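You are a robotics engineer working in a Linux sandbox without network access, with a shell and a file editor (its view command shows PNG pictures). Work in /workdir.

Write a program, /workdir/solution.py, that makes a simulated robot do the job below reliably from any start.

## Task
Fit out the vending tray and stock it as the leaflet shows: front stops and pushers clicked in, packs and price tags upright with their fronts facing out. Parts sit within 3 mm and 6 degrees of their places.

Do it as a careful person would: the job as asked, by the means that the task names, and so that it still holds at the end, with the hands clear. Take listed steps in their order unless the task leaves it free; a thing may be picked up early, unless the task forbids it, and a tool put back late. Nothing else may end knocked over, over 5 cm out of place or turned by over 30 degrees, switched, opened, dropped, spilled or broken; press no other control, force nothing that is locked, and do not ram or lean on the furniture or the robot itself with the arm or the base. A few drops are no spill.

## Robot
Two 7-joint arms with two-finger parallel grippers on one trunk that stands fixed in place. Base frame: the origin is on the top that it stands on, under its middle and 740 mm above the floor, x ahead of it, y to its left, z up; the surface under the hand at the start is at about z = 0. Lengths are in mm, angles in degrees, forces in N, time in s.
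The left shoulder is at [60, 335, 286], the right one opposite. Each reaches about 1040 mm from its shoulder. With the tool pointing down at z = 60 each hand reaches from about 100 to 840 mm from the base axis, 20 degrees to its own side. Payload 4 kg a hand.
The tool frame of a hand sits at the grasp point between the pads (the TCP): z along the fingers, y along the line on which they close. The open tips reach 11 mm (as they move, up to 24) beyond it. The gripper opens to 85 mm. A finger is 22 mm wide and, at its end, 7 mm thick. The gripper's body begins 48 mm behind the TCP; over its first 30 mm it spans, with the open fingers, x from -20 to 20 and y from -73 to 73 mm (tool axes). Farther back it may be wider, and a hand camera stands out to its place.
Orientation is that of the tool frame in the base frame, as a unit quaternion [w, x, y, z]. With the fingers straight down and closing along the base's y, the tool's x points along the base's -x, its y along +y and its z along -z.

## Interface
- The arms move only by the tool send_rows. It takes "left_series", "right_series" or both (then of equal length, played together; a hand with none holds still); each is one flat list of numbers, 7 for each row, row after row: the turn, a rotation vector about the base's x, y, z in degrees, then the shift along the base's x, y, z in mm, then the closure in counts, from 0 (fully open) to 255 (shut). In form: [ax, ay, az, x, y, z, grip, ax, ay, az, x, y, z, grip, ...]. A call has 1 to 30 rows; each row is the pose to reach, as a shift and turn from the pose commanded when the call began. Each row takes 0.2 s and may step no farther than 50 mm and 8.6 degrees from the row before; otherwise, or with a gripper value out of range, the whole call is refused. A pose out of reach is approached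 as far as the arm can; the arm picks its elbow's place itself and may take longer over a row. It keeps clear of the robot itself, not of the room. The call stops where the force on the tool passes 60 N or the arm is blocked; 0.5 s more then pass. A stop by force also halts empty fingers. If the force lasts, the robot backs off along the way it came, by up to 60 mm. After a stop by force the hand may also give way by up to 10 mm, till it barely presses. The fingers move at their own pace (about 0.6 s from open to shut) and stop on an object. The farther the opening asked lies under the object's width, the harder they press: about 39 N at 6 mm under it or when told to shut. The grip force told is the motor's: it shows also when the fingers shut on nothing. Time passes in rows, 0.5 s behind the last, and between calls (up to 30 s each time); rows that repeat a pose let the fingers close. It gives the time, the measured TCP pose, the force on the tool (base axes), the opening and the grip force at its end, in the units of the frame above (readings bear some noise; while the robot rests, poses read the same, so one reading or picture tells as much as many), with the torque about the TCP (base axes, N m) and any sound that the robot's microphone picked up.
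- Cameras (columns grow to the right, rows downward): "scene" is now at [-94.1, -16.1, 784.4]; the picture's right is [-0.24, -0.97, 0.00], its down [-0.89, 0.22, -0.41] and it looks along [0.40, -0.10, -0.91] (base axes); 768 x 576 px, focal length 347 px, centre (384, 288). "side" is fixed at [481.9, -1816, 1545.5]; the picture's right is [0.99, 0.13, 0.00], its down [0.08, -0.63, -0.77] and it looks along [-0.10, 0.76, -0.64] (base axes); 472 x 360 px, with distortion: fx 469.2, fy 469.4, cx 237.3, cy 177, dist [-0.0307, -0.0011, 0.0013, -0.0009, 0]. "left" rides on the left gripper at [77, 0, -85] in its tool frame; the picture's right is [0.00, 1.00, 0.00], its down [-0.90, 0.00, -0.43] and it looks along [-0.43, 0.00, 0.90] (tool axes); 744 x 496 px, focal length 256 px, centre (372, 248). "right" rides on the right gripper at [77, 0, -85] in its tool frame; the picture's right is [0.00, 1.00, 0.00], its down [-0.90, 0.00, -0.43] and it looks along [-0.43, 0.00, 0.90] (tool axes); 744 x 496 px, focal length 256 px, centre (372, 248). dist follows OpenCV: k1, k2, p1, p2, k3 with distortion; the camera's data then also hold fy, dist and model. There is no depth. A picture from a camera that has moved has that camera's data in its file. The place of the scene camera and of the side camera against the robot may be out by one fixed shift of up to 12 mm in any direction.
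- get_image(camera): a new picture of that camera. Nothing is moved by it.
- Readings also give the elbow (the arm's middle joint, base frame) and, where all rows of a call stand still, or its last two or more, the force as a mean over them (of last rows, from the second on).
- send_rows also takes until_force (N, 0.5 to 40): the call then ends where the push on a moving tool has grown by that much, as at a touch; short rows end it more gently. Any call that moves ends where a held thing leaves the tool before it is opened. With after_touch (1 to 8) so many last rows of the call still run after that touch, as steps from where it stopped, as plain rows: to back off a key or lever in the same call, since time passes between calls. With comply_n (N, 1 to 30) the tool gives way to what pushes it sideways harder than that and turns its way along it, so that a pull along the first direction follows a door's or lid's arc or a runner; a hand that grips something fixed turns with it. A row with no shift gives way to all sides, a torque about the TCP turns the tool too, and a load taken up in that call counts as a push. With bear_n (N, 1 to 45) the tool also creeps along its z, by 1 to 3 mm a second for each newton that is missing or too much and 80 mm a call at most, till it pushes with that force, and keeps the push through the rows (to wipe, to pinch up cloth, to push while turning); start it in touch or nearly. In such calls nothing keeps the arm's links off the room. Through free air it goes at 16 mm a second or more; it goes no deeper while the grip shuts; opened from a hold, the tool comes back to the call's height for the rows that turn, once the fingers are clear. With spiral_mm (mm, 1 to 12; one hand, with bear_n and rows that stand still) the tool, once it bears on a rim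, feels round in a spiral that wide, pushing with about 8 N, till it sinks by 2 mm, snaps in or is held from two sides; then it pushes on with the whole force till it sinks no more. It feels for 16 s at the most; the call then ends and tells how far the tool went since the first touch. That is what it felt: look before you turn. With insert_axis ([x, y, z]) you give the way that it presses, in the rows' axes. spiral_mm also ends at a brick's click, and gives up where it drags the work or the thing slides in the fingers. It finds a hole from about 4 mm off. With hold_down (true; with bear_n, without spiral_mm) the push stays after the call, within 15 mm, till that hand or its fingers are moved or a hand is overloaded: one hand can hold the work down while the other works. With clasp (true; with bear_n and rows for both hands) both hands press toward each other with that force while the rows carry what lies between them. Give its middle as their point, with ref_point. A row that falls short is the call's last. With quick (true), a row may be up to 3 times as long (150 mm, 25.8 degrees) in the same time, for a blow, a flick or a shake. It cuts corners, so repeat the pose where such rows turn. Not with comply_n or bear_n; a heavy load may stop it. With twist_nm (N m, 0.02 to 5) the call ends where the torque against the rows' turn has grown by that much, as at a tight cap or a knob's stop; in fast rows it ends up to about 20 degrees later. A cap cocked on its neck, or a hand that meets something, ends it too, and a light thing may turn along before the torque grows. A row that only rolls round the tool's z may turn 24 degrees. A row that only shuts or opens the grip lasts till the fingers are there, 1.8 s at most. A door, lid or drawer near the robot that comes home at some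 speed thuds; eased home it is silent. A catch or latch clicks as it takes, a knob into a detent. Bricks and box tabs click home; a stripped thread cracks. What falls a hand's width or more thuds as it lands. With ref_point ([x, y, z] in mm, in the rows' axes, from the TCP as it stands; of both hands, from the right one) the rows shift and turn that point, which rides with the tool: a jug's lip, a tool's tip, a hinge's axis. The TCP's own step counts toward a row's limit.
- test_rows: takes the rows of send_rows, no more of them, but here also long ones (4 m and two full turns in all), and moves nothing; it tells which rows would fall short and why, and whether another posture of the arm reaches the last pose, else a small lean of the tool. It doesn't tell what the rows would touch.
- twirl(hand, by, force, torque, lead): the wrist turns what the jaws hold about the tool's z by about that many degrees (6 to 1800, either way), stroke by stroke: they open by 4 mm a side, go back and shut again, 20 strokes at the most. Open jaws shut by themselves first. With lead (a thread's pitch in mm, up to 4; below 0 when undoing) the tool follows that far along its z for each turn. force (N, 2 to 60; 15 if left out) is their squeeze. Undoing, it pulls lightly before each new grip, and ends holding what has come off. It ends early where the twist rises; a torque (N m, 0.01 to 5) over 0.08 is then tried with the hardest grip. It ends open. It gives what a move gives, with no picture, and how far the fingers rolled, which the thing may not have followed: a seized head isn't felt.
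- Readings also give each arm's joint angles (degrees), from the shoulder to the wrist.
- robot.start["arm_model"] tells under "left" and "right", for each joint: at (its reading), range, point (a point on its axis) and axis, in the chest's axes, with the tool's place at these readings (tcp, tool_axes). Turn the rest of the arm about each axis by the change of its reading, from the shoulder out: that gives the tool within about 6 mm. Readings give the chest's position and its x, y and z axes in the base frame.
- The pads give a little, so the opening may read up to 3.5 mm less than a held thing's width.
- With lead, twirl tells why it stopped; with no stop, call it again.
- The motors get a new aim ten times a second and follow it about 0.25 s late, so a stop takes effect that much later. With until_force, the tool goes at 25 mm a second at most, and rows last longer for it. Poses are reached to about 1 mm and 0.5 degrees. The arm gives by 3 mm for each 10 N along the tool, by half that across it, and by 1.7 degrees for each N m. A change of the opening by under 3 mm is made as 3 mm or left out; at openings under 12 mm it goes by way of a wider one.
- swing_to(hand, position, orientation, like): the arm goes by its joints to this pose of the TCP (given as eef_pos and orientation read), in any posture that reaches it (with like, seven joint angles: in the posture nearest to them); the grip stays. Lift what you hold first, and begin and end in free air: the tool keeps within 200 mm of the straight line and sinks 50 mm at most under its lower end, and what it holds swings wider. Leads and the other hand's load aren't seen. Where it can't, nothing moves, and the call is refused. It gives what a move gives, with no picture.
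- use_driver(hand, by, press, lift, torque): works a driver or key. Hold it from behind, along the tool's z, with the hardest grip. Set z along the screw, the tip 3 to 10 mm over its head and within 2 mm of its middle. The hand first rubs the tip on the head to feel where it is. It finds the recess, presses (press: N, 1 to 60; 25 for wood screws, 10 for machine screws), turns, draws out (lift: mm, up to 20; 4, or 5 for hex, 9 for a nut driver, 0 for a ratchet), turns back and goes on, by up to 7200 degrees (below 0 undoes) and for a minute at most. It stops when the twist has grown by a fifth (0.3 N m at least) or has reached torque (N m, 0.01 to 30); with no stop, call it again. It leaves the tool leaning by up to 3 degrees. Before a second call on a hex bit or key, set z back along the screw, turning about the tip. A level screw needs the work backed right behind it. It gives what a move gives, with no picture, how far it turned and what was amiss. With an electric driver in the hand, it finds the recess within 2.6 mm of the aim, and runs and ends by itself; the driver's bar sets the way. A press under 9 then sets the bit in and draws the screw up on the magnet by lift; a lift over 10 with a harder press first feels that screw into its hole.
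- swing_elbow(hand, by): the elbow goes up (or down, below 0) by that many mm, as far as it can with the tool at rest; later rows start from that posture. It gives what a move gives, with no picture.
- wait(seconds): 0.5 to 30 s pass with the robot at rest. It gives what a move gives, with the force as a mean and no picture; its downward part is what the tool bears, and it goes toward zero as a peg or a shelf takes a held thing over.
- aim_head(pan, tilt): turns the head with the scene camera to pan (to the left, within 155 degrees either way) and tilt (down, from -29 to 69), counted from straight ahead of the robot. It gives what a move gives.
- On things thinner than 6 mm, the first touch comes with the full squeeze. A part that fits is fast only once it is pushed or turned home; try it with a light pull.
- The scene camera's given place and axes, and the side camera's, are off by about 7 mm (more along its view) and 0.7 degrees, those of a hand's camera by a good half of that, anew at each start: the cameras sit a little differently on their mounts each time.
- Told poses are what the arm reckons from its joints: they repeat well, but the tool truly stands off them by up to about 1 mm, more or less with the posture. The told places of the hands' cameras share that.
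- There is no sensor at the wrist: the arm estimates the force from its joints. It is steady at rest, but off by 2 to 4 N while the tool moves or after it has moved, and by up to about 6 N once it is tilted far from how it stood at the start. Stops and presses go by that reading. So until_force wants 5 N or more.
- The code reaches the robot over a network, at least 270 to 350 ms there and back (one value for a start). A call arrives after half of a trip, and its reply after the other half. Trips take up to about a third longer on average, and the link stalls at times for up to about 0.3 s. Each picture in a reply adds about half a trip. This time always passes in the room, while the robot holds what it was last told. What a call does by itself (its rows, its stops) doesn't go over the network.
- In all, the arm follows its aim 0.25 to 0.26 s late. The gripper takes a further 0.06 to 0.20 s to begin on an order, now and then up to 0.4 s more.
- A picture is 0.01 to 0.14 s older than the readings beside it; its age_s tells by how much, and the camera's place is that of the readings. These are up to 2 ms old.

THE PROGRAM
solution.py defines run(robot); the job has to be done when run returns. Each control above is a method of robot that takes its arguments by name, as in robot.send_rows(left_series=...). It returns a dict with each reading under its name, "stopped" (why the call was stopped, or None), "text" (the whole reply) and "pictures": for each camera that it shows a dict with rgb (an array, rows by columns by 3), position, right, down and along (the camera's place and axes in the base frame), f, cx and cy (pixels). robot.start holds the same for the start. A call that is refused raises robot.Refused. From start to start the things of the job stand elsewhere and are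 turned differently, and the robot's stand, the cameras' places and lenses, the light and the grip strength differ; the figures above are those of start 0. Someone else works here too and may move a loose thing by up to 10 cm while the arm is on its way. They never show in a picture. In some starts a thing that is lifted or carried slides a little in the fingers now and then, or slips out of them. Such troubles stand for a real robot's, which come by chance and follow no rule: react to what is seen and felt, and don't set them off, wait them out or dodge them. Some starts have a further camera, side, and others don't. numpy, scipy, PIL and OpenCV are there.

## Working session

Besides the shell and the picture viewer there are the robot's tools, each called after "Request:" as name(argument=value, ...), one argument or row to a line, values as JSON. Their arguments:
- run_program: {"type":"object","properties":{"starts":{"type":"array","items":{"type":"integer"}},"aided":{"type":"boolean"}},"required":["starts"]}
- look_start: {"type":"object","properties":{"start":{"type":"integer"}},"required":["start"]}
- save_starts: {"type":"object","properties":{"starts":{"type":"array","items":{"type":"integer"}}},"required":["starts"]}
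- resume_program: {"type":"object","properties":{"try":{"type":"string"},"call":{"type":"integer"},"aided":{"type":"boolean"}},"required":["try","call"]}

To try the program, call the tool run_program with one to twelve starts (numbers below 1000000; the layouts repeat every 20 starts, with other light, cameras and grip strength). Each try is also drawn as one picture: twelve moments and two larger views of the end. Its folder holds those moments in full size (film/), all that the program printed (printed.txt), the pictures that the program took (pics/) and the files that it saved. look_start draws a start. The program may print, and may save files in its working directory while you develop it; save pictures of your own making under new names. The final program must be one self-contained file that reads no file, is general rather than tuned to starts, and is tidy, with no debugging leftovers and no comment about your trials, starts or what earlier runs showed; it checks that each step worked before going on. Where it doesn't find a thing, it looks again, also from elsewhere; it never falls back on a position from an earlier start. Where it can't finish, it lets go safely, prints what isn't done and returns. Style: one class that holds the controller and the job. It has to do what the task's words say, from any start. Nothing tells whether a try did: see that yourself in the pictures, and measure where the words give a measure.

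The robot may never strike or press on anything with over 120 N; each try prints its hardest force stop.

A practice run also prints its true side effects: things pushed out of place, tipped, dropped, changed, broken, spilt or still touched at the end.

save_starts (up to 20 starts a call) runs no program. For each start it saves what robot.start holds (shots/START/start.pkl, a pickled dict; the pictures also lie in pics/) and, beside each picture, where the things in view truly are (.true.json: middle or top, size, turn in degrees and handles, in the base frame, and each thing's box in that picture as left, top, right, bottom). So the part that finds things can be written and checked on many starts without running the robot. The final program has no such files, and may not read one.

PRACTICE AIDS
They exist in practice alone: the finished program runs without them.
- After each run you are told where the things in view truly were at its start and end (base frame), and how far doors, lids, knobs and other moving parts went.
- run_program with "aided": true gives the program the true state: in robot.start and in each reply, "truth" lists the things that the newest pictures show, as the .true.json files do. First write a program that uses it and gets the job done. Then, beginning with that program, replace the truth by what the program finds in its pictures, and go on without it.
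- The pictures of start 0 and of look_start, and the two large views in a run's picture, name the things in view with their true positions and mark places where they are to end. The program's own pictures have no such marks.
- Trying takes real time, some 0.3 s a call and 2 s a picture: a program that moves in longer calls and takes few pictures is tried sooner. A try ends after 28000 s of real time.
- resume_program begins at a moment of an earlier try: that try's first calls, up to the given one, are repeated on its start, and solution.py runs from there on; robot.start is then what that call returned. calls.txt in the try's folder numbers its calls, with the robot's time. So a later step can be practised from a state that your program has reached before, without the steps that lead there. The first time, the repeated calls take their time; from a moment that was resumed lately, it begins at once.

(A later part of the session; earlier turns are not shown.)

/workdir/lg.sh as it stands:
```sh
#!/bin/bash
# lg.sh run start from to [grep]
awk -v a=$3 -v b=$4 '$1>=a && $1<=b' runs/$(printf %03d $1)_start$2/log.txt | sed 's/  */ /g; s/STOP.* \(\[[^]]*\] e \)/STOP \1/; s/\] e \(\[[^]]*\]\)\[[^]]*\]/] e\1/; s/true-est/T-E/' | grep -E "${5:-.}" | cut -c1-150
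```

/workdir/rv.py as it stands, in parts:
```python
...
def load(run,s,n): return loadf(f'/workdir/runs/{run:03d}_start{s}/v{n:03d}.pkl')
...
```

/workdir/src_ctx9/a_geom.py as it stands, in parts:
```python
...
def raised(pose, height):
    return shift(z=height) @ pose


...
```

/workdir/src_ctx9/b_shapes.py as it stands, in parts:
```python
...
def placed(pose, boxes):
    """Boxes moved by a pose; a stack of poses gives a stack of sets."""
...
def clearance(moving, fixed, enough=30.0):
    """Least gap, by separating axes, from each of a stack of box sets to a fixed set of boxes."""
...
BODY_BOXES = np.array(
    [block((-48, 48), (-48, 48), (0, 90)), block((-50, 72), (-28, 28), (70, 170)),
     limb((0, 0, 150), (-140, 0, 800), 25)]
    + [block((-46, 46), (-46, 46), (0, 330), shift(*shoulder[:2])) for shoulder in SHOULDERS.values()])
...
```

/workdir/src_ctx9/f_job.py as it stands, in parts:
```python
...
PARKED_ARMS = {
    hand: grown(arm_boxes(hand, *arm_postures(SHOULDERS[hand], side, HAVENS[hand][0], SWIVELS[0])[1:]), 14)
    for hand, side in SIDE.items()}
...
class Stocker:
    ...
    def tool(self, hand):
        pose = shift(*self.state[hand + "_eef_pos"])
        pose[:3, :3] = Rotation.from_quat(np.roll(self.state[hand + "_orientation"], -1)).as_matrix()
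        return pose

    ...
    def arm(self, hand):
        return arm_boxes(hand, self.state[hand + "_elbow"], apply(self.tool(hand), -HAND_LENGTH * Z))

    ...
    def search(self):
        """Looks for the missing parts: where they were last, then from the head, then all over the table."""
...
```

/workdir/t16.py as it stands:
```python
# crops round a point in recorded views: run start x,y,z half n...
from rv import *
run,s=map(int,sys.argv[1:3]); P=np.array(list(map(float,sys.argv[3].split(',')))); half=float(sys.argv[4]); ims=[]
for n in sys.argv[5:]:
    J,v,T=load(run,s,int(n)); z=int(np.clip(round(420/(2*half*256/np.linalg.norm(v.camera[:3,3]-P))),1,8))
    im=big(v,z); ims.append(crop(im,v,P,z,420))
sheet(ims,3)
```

```bash
cd /workdir; export OMP_NUM_THREADS=1; grep -h "out of reach\|fall short" runs/016_start55/log.txt runs/018_start92/log.txt runs/018_start95/log.txt | sed 's/  */ /g; s/\] e .* g [0-9. ]*/] /' | cut -c1-150 | awk '!s[$2$5$6$7]++'; cat > t22.py <<'E'
from rv import *
for run,s,n in ((18,95,71),(18,95,72),(18,95,75),(18,95,80)):
    J,v,T=load(run,s,n); t=J.tool('left')
    for dz in (0,-25):
        tt=raised(t,dz); hand=placed(tt,J.load('left'))
        print(n,dz,tt[:3,3].round(),'z',tt[:3,2],'x',tt[:3,0],'body',[round(float(clearance(hand[k:k+1],BODY_BOXES[3:],200.))) for k in range(len(hand)-6,len(hand))],'parked',[round(float(clearance(hand[k:k+1],PARKED_ARMS['right'],200.))) for k in range(len(hand)-6,len(hand))],'arm',clearance(J.arm('left')[1:],np.concatenate([PARKED_ARMS['right'],BODY_BOXES]),200.).round())
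print(J.state['right_elbow'],J.state['left_elbow'])
E
python3 t22.py
```

```text
 750.0 test l 24 [ 144.8 -323.6 145. ] left hand would fall short: row 24 (row 24: the arm would meet the other arm; short by 9.0 mm and 6.0 degrees; 
1324.4 test l 11 [ 183.8 -120.5 176. ] left hand would fall short: row 2, 3, 4 (row 2: the arm would meet the other arm; short by 12.0 mm and 0.0 degr
1329.0 l 11 14 [ 158. -324.8 171.7] left hand out of reach, approached as far as the arm can: row 11 (row 11: the arm would meet the other arm; short 
1330.8 l 18 15 [ 158. -324.7 171.4] left hand out of reach, approached as far as the arm can: row 1 (row 1: the arm would meet the other arm; short by
 837.0 test l 24 [ 144.2 -323.4 145. ] left hand would fall short: row 24 (row 24: the arm would meet the other arm; short by 5.0 mm and 2.0 degrees; 
 888.7 l 13 9 [ 144.7 -324. 111.1] left hand out of reach, approached as far as the arm can: row 7 (row 7: the arm would meet the robot's body; short 
 890.3 l 16 14 [ 144.7 -323.8 127.2] left hand out of reach, approached as far as the arm can: row 4 (row 4: the arm would meet the other arm; short b
71 0 [ 146. -322.  146.] z [-0.26 -0.01 -0.97] x [ 0.96  0.09 -0.26] body [35, 36, 21, 95, 29, 42] parked [51, 37, 20, 96, 13, 34] arm 69.0
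71 -25 [ 146. -322.  120.] z [-0.26 -0.01 -0.97] x [ 0.96  0.09 -0.26] body [35, 36, 21, 95, 29, 42] parked [75, 52, 26, 102, 18, 29] arm 69.0
72 0 [ 145. -324.  137.] z [-0.26 -0.03 -0.97] x [ 0.96  0.09 -0.26] body [33, 35, 19, 94, 28, 41] parked [59, 39, 21, 97, 14, 31] arm 67.0
72 -25 [ 145. -324.  112.] z [-0.26 -0.03 -0.97] x [ 0.96  0.09 -0.26] body [33, 35, 19, 94, 28, 41] parked [82, 60, 27, 104, 19, 26] arm 67.0
75 0 [ 197. -324.  165.] z [-0. -0. -1.] x [ 1.  0. -0.] body [71, 71, 53, 129, 46, 44] parked [54, 53, 35, 112, 30, 38] arm 51.0
75 -25 [ 197. -324.  140.] z [-0. -0. -1.] x [ 1.  0. -0.] body [71, 71, 53, 129, 46, 44] parked [62, 53, 35, 112, 28, 34] arm 51.0
80 0 [ 196. -323.  164.] z [-0.    0.01 -1.  ] x [ 1. -0. -0.] body [70, 70, 52, 128, 44, 42] parked [52, 51, 34, 111, 29, 37] arm 50.0
80 -25 [ 196. -323.  139.] z [-0.    0.01 -1.  ] x [ 1. -0. -0.] body [70, 70, 52, 128, 44, 42] parked [63, 51, 34, 111, 27, 33] arm 50.0
[-179.2, -494.9, 590.1] [191.0, -11.0, 495.1]
```

```bash
cd /workdir; cat runs/018_start80/printed.txt; grep -n "!!\|FIT white divider m0.[0-5]\|== fill" runs/018_start80/log.txt | cut -c1-120 | tail -48
```

```text
white divider at x -8, y 100: the pusher left the hand
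blue front stop at x -72, y 70: a pusher is not where it was
blue front stop at x -72, y 70: the pusher left the hand
orange pusher at x 6, y 70: the pusher left the hand
orange pusher at x 6, y -70: the taking hand met something
purple small pack at x -49, y 70: the small pack left the hand
white divider at x -8, y 100: it does not sit right
white divider at x -8, y 100: a divider is not where it was
white divider at x -8, y 100: a divider is not where it was
white divider at x -8, y 100: a divider is not where it was
The tray is fitted out and stocked.
cpu 419 clock 1881.6
67: 110.5 == fill ['white divider at x -8, y -100'] call 51
150: 265.1 == fill ['white divider at x -8, y -40'] call 96
191: 302.8 == fill ['white divider at x -8, y 40'] call 117
245: 384.6 == fill ['white divider at x -8, y 100'] call 157
273: 426.0 !! send the pusher left the hand
274: 426.0 == fill ['white divider at x -8, y 100'] call 173
366: 572.1 == fill ['blue front stop at x -72, y 70'] call 239
380: 593.1 !! pick a pusher is not where it was
381: 593.1 == fill ['blue front stop at x -72, y 70'] call 246
426: 654.2 !! send the pusher left the hand
427: 654.2 == fill ['blue front stop at x -72, y 70'] call 270
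472: 727.0 == fill ['blue front stop at x -72, y 70'] call 294
514: 774.6 == fill ['blue front stop at x -72, y 0'] call 320
546: 811.3 == fill ['blue front stop at x -72, y -70'] call 341
592: 890.9 == fill ['orange pusher at x 6, y 70'] call 380
611: 921.1 !! send the pusher left the hand
612: 921.1 == fill ['orange pusher at x 6, y 70'] call 393
663: 980.3 == fill ['orange pusher at x 6, y 0'] call 424
695:1027.7 == fill ['orange pusher at x 6, y -70'] call 448
717:1065.5 !! hand_over the taking hand met something
718:1065.5 == fill ['orange pusher at x 6, y -70'] call 465
766:1160.8 == fill ['purple price tag at x -100, y 70'] call 507
798:1192.3 == fill ['red price tag at x -100, y 0'] call 528
830:1237.8 == fill ['teal price tag at x -100, y -70'] call 551
859:1270.4 == fill ['purple small pack at x -22, y 70'] call 572
893:1308.7 == fill ['purple small pack at x -49, y 70'] call 593
917:1341.5 == fill ['purple small pack at x -49, y 70'] call 608
936:1369.6 !! send the small pack left the hand
937:1369.6 == fill ['purple small pack at x -49, y 70'] call 621
957:1389.0   FIT white divider m0.54 sh0.76 L0 [0.7 0.4 0. ] 3.0 
1008:1444.6 == fill ['teal small pack at x -22, y -70'] call 659
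1040:1482.0 == fill ['teal small pack at x -49, y -70'] call 680
1069:1519.5 == fill ['red large pack at x -36, y 0'] call 701
1106:1564.7   FIT white divider m0.43 sh0.64 L0 [0.2 0.2 0. ] 3.0 
1123:1578.6   FIT white divider m0.44 sh0.64 L0 [1.4 0.6 0. ] 2.7 
1125:1578.6 == fill ['white divider at x -8, y 100'] call 731
1140:1613.6 !! pick a divider is not where it was
1141:1613.6 == fill ['white divider at x -8, y 100'] call 742
1187:1679.5 !! pick a divider is not where it was
1188:1679.5 == fill ['white divider at x -8, y 100'] call 769
1232:1749.4 !! pick a divider is not where it was
1233:1749.4 == fill ['white divider at x -8, y 100'] call 794
1287:1826.3 == fill ['white divider at x -8, y 100'] call 824
```

```bash
cd /workdir; for s in 92 84 86; do cat runs/018_start$s/printed.txt; grep -n "!!" runs/018_start$s/log.txt | cut -c1-120; done
```

```text
white divider at x -8, y -100: the divider left the hand
white divider at x -8, y -100: the divider left the hand
white divider at x -8, y -40: the divider left the hand
white divider at x -8, y 100: the fingers closed to 30.4 mm on a divider 40 mm wide
white divider at x -8, y 100: the divider left the hand
blue front stop at x -72, y -70: the front stop left the hand
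blue front stop at x -72, y -70: the front stop left the hand
teal small pack at x -49, y -70: no clear way for the left hand
teal small pack at x -49, y -70: the small pack left the hand
teal small pack at x -49, y -70: the small pack left the hand
The tray is fitted out and stocked.
cpu 335 clock 1659.5
96: 166.3 !! send the divider left the hand
147: 214.6 !! send the divider left the hand
258: 343.2 !! send the divider left the hand
370: 476.6 !! pick the fingers closed to 30.4 mm on a divider 40 mm wide
406: 519.7 !! send the divider left the hand
555: 699.6 !! send the front stop left the hand
591: 749.3 !! send the front stop left the hand
998:1324.4 !! seat no clear way for the left hand
1043:1380.3 !! send the small pack left the hand
1108:1488.3 !! send the small pack left the hand
purple price tag at x -100, y 70: the price tag left the hand
teal price tag at x -100, y -70: the price tag left the hand
red large pack at x -36, y 0: the large pack left the hand
purple small pack at x -22, y 70: it does not sit right
The tray is fitted out and stocked.
cpu 255 clock 1443.1
503: 749.4 !! send the price tag left the hand
623: 880.6 !! send the price tag left the hand
894:1249.2 !! send the large pack left the hand
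blue front stop at x -72, y 0: the front stop left the hand
blue front stop at x -72, y 0: the front stop cannot be grasped where it is
teal price tag at x -100, y -70: the price tag left the hand
red large pack at x -36, y 0: the large pack left the hand
The tray is fitted out and stocked.
cpu 256 clock 1535.4
295: 438.5 !! send the front stop left the hand
349: 515.8 !! pick the front stop cannot be grasped where it is
741:1187.6 !! send the price tag left the hand
932:1449.7 !! send the large pack left the hand
```

```bash
cd /workdir; ./lg.sh 18 80 1555 1890 "look|note|FIT.*div|!!|==|^[0-9. ]*- |plan|LOW|OK|STOP" | cut -c1-110 | head -150
```

```text
1555.8 look 117 right call 719 [-13 12 -64 127 15 48 -61]
1555.8 OK red large pack at x -36, y 0
1555.8 - inspect
1555.8 - view_of
1558.3 look 118 right call 722 [ -2 21 -58 112 21 58 -65]
1558.3 - view_of
1564.7 look 119 right call 725 [ -2 52 -109 123 49 83 55]
1564.7 FIT white divider m0.83 sh0.63 L0 [-0.2 0.3 -0. ] 0.3 
1564.7 FIT white divider m0.68 sh0.75 L0 [-0.2 0.1 0. ] 0.2 
1564.7 FIT white divider m0.72 sh0.72 L0 [-0.2 -0.4 0. ] 0.1 
1564.7 FIT white divider m0.43 sh0.64 L0 [0.2 0.2 0. ] 3.0 
1564.7 - view_of
1572.2 look 120 right call 728 [ 2 20 -57 120 22 51 -71]
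1572.2 - view_of
1578.6 look 121 right call 731 [ -2 54 -103 125 53 79 57]
1578.6 FIT white divider m0.44 sh0.64 L0 [1.4 0.6 0. ] 2.7 
1578.6 note white divider [269.1 6.3 42.6] 1v t28 m0.55 sh0.56 L0 
1578.6 == fill ['white divider at x -8, y 100'] call 731
1578.6 - view_of
1588.2 look 122 right call 734 [ 16 57 -91 108 58 81 58]
1588.2 note white divider [222.2 5.5 84. ] 1v t46 m0.58 sh1.00 L0 
1588.2 - view_of
1598.0 look 123 right call 737 [ 26 37 -62 106 38 61 -42]
1598.0 - view_of
1603.4 look 124 right call 739 [ 25 37 -62 106 38 61 -42]
1603.4 - move_aside
1603.4 plan right 0.4 [187.4 8.3 153.8] lean 2 open 18 cpu 1.3
1613.6 look 125 right call 742 [ 32 22 -50 108 19 60 -91]
1613.6 !! pick a divider is not where it was
1613.6 == fill ['white divider at x -8, y 100'] call 742
1613.6 - free_hands
1613.6 - search
1613.6 - view_of
1618.8 look 126 right call 745 [ 43 20 -35 104 13 60 -143]
1618.8 - view_of
1629.0 look 127 right call 749 [ 16 58 -104 100 56 96 88]
1638.9 look 128 scene call 752 []
1638.9 note white divider [205.1 -1.5 83.3] 1v t47 m0.83 sh1.00 L0 
1638.9 - inspect
1638.9 - view_of
1647.1 look 129 right call 755 [ -9 28 -72 112 31 62 -76]
1647.1 - view_of
1653.5 look 130 right call 758 [ 4 62 -116 123 53 94 46]
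1653.5 FIT white divider m0.78 sh0.63 L0 [ 0.3 0.4 -0. ] 0.2 
1653.5 FIT white divider m0.68 sh0.74 L0 [0.1 0.1 0. ] 0.1 
1653.5 FIT white divider m0.71 sh0.73 L0 [-0.1 -0.3 0. ] 0.1 
1653.5 - view_of
1660.0 look 131 right call 761 [ 22 42 -73 108 45 65 -52]
1660.0 - view_of
1669.5 look 132 right call 764 [ 23 26 -53 115 26 51 -120]
1669.5 - view_of
1673.1 look 133 right call 766 [ 23 26 -53 115 26 51 -120]
1673.1 - move_aside
1673.1 plan right 0.4 [215.2 -1.4 116.8] lean 17 open 18 cpu 1.3
1679.5 look 134 right call 769 [ 12 41 -66 105 23 64 -85]
1679.5 !! pick a divider is not where it was
1679.5 == fill ['white divider at x -8, y 100'] call 769
1679.5 - free_hands
1679.5 - search
1679.5 - view_of
1689.6 look 135 right call 772 [ 19 66 -109 105 61 100 79]
1689.6 - view_of
1701.9 look 136 right call 776 [ 36 18 -45 103 14 65 -146]
1701.9 note white divider [242.5 -2. 46.5] 1v t3 m0.52 sh0.73 L0 
1701.9 - inspect
1701.9 - view_of
1707.3 look 137 right call 779 [ -4 22 -60 112 22 58 -66]
1707.3 - view_of
1713.7 look 138 right call 782 [ -2 53 -109 123 50 83 55]
1713.7 FIT white divider m0.79 sh0.63 L0 [ 0.4 0.1 -0. ] 0.3 
1713.7 FIT white divider m0.69 sh0.74 L0 [ 0.4 -0.1 0. ] 0.1 
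1713.7 FIT white divider m0.74 sh0.72 L0 [-0.1 -0.6 0. ] 0.0 
1713.7 - view_of
1717.3 look 139 right call 785 [ 18 52 -86 110 54 75 28]
1717.3 - view_of
1727.4 look 140 right call 788 [ 20 39 -64 104 40 63 -39]
1727.4 - view_of
1736.6 look 141 right call 791 [ 24 26 -42 111 22 52 -107]
1736.6 - move_aside
1736.6 plan right 0.2 [195.7 -1.5 74.7] lean 3 open 18 cpu 1.3
1749.4 look 142 right call 794 [ 15 58 -92 116 59 75 51]
1749.4 !! pick a divider is not where it was
1749.4 == fill ['white divider at x -8, y 100'] call 794
1749.4 - free_hands
1749.4 - search
1749.4 - view_of
1752.4 look 143 right call 797 [ 9 56 -97 103 55 88 67]
1752.4 note white divider [254.2 -1.7 32. ] 1v t0 m0.66 sh1.00 L0 
1752.4 - inspect
1752.4 - view_of
1760.1 look 144 right call 800 [ -4 22 -59 112 22 58 -66]
1760.1 - view_of
1766.5 look 145 right call 803 [ -2 52 -109 123 49 83 55]
1766.5 FIT white divider m0.80 sh0.64 L0 [0.4 0.2 0. ] 0.2 
1766.5 FIT white divider m0.66 sh0.75 L0 [ 0.3 -0.1 0. ] 0.0 
1766.5 FIT white divider m0.74 sh0.72 L0 [ 0.1 -0.6 0. ] 0.1 
1766.5 - view_of
1771.8 look 146 right call 806 [ 19 43 -70 104 44 66 -14]
1771.8 note white divider [252.2 -1.5 40.5] 2v t6 m0.62 sh1.00 L0 
1771.8 - view_of
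1779.7 look 147 right call 809 [ 21 30 -49 107 27 55 -82]
1779.7 note white divider [252.2 -1.3 40.8] 3v t6 m0.66 sh1.00 L0 
1779.7 - move_aside
1779.7 plan right 0.2 [302.5 -2.5 62. ] lean 6 open 18 cpu 1.4
1789.6 look 148 right call 812 [ 18 36 -49 104 26 56 -77]
1789.6 note white divider [252.1 -1.5 40.4] 3v t6 m0.69 sh1.00 L0 
1789.6 plan right -0.8 [302.4 -2.4 61.7] lean 6 open 18 cpu 1.4
1795.0 look 149 right call 815 [ 20 38 -46 105 28 52 -79]
1795.0 note white divider [252.1 -1.5 40.3] 3v t5 m0.67 sh1.00 L0 
1795.0 plan right -0.8 [302.4 -2.4 61.7] lean 5 open 18 cpu 1.3
1810.3 - put_down
1823.3 r 28 7 STOP [317.6 300.8 47.4] e[ 0.6 0.3 24.8] F [-2.9 -2.7 0.8] g 4.1 37.0
1826.3 == fill ['white divider at x -8, y 100'] call 824
1826.3 plan right 1.4 [341.6 300.7 46.1] lean 0 open 18 cpu 0.9
1831.6 look 150 right call 827 [ 55 72 -67 29 62 95 98]
1831.6 note white divider [365.7 300.7 20. ] 0v t0 m0.85 sh1.00 L0 
1831.6 plan right 0.4 [341.7 300.9 46.1] lean 0 open 18 cpu 0.9
1834.7 look 151 right call 830 [ 53 75 -69 34 64 91 96]
1834.7 note white divider [366.1 300.6 20. ] 0v t0 m0.87 sh1.00 L0 
1834.7 plan right 0.4 [342.1 300.7 46.1] lean 0 open 18 cpu 0.9
1852.2 look 152 right call 838 [ 29 37 -36 110 31 43 -83] HELD 
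1858.8 r 16 7 STOP [300.8 -0. 58.1] e[-0.3 -0. 4.9] F [-0.6 -0.2 1.4] g 4.1 36.7
1858.8 LOW [-0.3 -0. -0.1]
1863.3 look 153 right call 846 [ 21 29 -39 115 26 44 -76]
1863.3 FIT white divider m0.61 sh0.71 L0 [-0.2 0.3 0. ] 0.0 
1863.3 OK white divider at x -8, y 100
1863.3 - inspect
1863.3 - view_of
1866.5 look 154 right call 849 [ 5 18 -47 112 16 56 -60]
1866.5 - view_of
1872.9 look 155 right call 852 [ -7 41 -101 123 43 72 67]
1872.9 FIT white divider m0.80 sh0.64 L0 [0.5 0.1 0. ] 0.2 
1872.9 FIT white divider m0.68 sh0.75 L0 [ 0.6 -0.1 0. ] 0.0 
1872.9 FIT white divider m0.69 sh0.72 L0 [ 0.2 -0.5 0. ] 0.0 
1872.9 FIT white divider m0.75 sh0.64 L0 [0.4 0. 0. ] 0.1 
1872.9 - withdraw
1872.9 - free_hands
```

```bash
cd /workdir; export OMP_NUM_THREADS=1; grep -n "look\|FIT white\|note white" runs/018_start80/log.txt | awk -F: '$1>300 && $1<366 || $1>936 && $1<975' | cut -c1-110;  python3 t16.py 18 80 270,0,40 130 119 122 123 131 146 148
```

```text
301: 466.1 look 37 right call 188 [ 48  65 -68  57  57  87  80]
306: 466.1     note white divider [310.3 252.6   2. ] 0v t90 m0.59 sh0.90 L0 
309: 471.0 look 38 right call 191 [ 46  70 -66  62  61  80  77]
310: 471.0     note white divider [309.5 252.4   2. ] 0v t90 m0.59 sh0.91 L0 
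333: 528.6 look 39 left call 213 [ 65  30  10 116  -8  35 -49] HELD 
362: 572.1 look 40 left call 239 [ 70  28  11 105  -6  47 -55]
364: 572.1   FIT white divider m0.69 sh0.95 L0 [-0.6 -0.5 -0. ] 2.2 
943:1377.3 look 98 right call 625 [ -85   53 -104  114   51   85   87]
948:1382.7 look 99 right call 628 [ -1  20 -56 113  20  58 -65]
951:1389.0 look 100 right call 631 [  -3   50 -107  123   48   81   57]
954:1389.0   FIT white divider m0.87 sh1.00 L0 [ 1.2  0.3 -0. ] 0.2 
955:1389.0   FIT white divider m0.89 sh1.00 L0 [1.4 0.1 0. ] 0.2 
956:1389.0   FIT white divider m0.81 sh1.00 L0 [ 1.  -0.3  0. ] 0.1 
957:1389.0   FIT white divider m0.54 sh0.76 L0 [0.7 0.4 0. ] 3.0 
965:1399.1 look 101 right call 635 [-72  24 -55 119  25  50 -57]
971:1405.2 look 102 right call 638 [-75  36 -80 121  43  60   3]
```

View /workdir/pics/a.png

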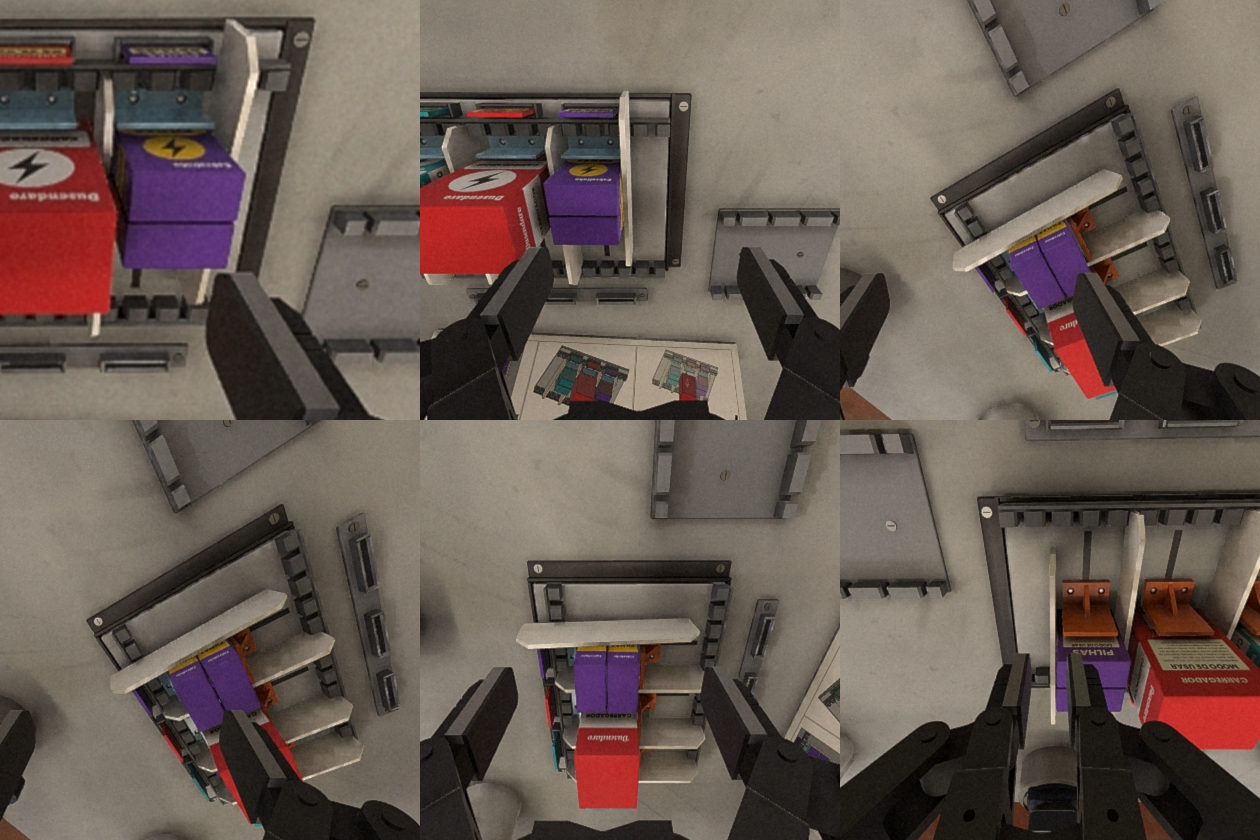

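```bash
cd /workdir; export OMP_NUM_THREADS=1; sed -n 298,365p runs/018_start80/log.txt | sed 's/  */ /g; s/STOP.* \(\[[^]]*\] e \)/STOP \1/; s/\] e \(\[[^]]*\]\)\[[^]]*\]/] e\1/' | cut -c1-110 | grep -v "^[0-9. ]* [lr] [0-9]* \[" ; python3 - <<'E'
import glob,re,numpy as np
R=[];LW=[]
for f in sorted(glob.glob('runs/01[3678]*/log.txt')):
    low=None
    for l in open(f):
        m=re.search(r'FIT (\w+) (divider|price tag) m([\d.]+) sh([\d.]+) L\d+ \[(.*?)\] ([\d.]+)',l)
        if m: R.append((f[5:-8],float(l.split()[0]),m[2],float(m[3]),float(m[4]),np.linalg.norm(np.array(m[5].split(),float)),float(m[6])))
        if 'LOW' in l: low=float(l.split('[')[1].split(']')[0].split()[2])
        if ' OK ' in l: LW.append((l.split('OK ')[1].split(' at')[0].split(' ',1)[1],low,f[5:-8],l.split()[0]))
for k in ('divider','price tag'):
    r=[x for x in R if x[2]==k]; a=np.array([x[3:] for x in r]); print(k,len(r)); print(np.percentile(a,[0,1,5,50,95,99,100],axis=0).round(2))
    for x in r:
        if x[3]<.56 or x[6]>.9 or x[5]>1.7: print('  ',x[0],x[1],np.round(x[3:],2))
for k in sorted({x[0] for x in LW}):
    a=np.array([x[1] for x in LW if x[0]==k]); print(k,len(a),np.percentile(a,[0,5,50,90,95,100]).round(1),[(x[2][4:],x[1]) for x in LW if x[0]==k and x[1]>3 and k in('divider','price tag')])
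E
```

```text
 451.3 plan right 1.6 [272.9 253.8 23. ] lean 0 open 54 cpu 0.0
 466.1 look 37 right call 188 [ 48 65 -68 57 57 87 80]
 466.1 note orange pusher [385.4 256.3 16.1] 3v t87 m0.91 sh1.00 L88 
 466.1 note blue front stop [219.6 307.3 15. ] 0v t0 m1.00 sh1.00 L77 
 466.1 note blue front stop [162.3 126.3 2.6] 0v t115 m0.83 sh1.00 L124 
 466.1 note blue front stop [207.1 211.7 15. ] 0v t0 m1.00 sh1.00 L70 
 466.1 note white divider [310.3 252.6 2. ] 0v t90 m0.59 sh0.90 L0 
 466.1 plan right 5.2 handed [274.3 253.6 23. ] lean 0 open 54 cpu 0.1
 471.0 look 38 right call 191 [ 46 70 -66 62 61 80 77]
 471.0 note white divider [309.5 252.4 2. ] 0v t90 m0.59 sh0.91 L0 
 471.0 note blue front stop [219.7 307.1 15. ] 0v t0 m0.97 sh1.00 L114 
 471.0 note blue front stop [161.8 124.3 0.7] 0v t116 m0.80 sh1.00 L187 
 471.0 note blue front stop [207.2 211.3 15. ] 0v t0 m1.00 sh1.00 L101 
 471.0 plan right 5.2 handed [273.5 253.4 23. ] lean 0 open 54 cpu 0.1
 477.3 r 13 9 [273.7 253.4 37. ] e[ 0.2 0. -0. ] F [-2. 0.2 2.1] g 53.6 0.1
 480.1 r 10 7 [273.6 253.6 20.6] e[0.1 0.2 2.6] F [-1.9 0. 3.7] g 53.9 0.5
 484.6 - hand_over
 511.3 l 11 9 [ 403.5 -315.3 197.1] e[-0.5 -0.2 -0.5] F [-3. -0.1 -0.5] g 20.0 0.0
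 528.6 look 39 left call 213 [ 65 30 10 116 -8 35 -49] HELD 
 528.6 tray [-0.5 -0.5 0. ][0. 0. 0.] 
 531.4 l 2 8 [263.8 0.3 75.5] e[-0.5 0.5 -0.3] F [-2.1 -1.7 1.2] g 4.1 36.8
 533.7 l 16 7 STOP [265.1 -1. 70.8] e[ 0.8 -0.8 18. ] F [-1.7 -0.4 1.5] g 4.1 36.9
 548.9 STIR True [ 0.8 -0.8 13. ] -> [ 2.2 -2. 12.2] 15s
 550.5 l 11 7 STOP [267.5 -1.2 68.2] e[-0.1 0.8 15.4] F [-3.5 0.8 2.3] g 4.1 36.4
 565.6 STIR True [ 3.2 -1. 10.4] -> [ 6.1 -2. 9.4] 15s
 567.3 l 10 7 STOP [270.6 -2.3 66.7] e[ 0.1 0.2 13.9] F [-1.9 -0.6 2.9] g 4.1 37.1
 567.3 LOW [ 6.3 -2.1 8.9]
 572.1 look 40 left call 239 [ 70 28 11 105 -6 47 -55]
 572.1 tray [0.1 0.3 0. ][0. 0. 0.] 
 572.1 FIT white divider m0.69 sh0.95 L0 [-0.6 -0.5 -0. ] 2.2 
 572.1 OK white divider at x -8, y 100
divider 454
[[0.43 0.62 0.   0.  ]
 [0.56 0.62 0.1  0.  ]
 [0.63 0.63 0.14 0.  ]
 [0.8  0.82 0.45 0.1 ]
 [0.91 1.   0.81 0.3 ]
 [0.93 1.   1.   0.45]
 [0.93 1.   1.52 3.  ]]
   013_start25 926.4 [0.55 0.71 0.51 0.1 ]
   017_start61 972.0 [0.55 0.72 0.6  0.3 ]
   018_start80 572.1 [0.69 0.95 0.78 2.2 ]
   018_start80 1389.0 [0.54 0.76 0.81 3.  ]
   018_start80 1564.7 [0.43 0.64 0.28 3.  ]
   018_start80 1578.6 [0.44 0.64 1.52 2.7 ]
price tag 306
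[[0.67 0.73 0.   0.  ]
 [0.72 0.73 0.01 0.  ]
 [0.77 0.74 0.14 0.  ]
 [0.83 0.79 0.55 0.2 ]
 [0.87 0.83 1.26 0.5 ]
 [0.88 0.83 1.61 0.6 ]
 [0.9  0.83 1.84 0.7 ]]
   018_start80 1389.0 [0.74 0.74 1.84 0.1 ]
   018_start80 1389.0 [0.82 0.78 1.82 0.2 ]
   018_start95 1275.9 [0.77 0.8  1.7  0.1 ]
divider 224 [-4.3 -0.4  0.1  1.7  2.9  8.9] [('start26', 4.7), ('start4', 4.1), ('start41', 8.5), ('start61', 6.4), ('start64', 5.5), ('start68', 5.0), ('start68', 6.1), ('start68', 5.2), ('start68', 7.0), ('start80', 8.9), ('start86', 4.2)]
front stop 138 [-0.5  0.6  1.3  2.3  3.3  7.3] []
large pack 42 [-1.2 -0.8 -0.2  0.2  0.7  6.9] []
price tag 132 [-1.4 -0.2  0.1  0.8  2.7  7.9] [('start23', 3.4), ('start33', 3.8), ('start37', 4.0), ('start99', 7.9), ('start99', 7.5), ('start99', 7.3)]
pusher 137 [0.6 0.9 1.4 2.5 3.6 5.8] []
small pack 170 [-2.2 -0.7 -0.2  0.2  0.8  6.3] []
```

```bash
cd /workdir; export OMP_NUM_THREADS=1; python3 rv.py 18 80 38 38r 39 40
```

```text
(no output)
```

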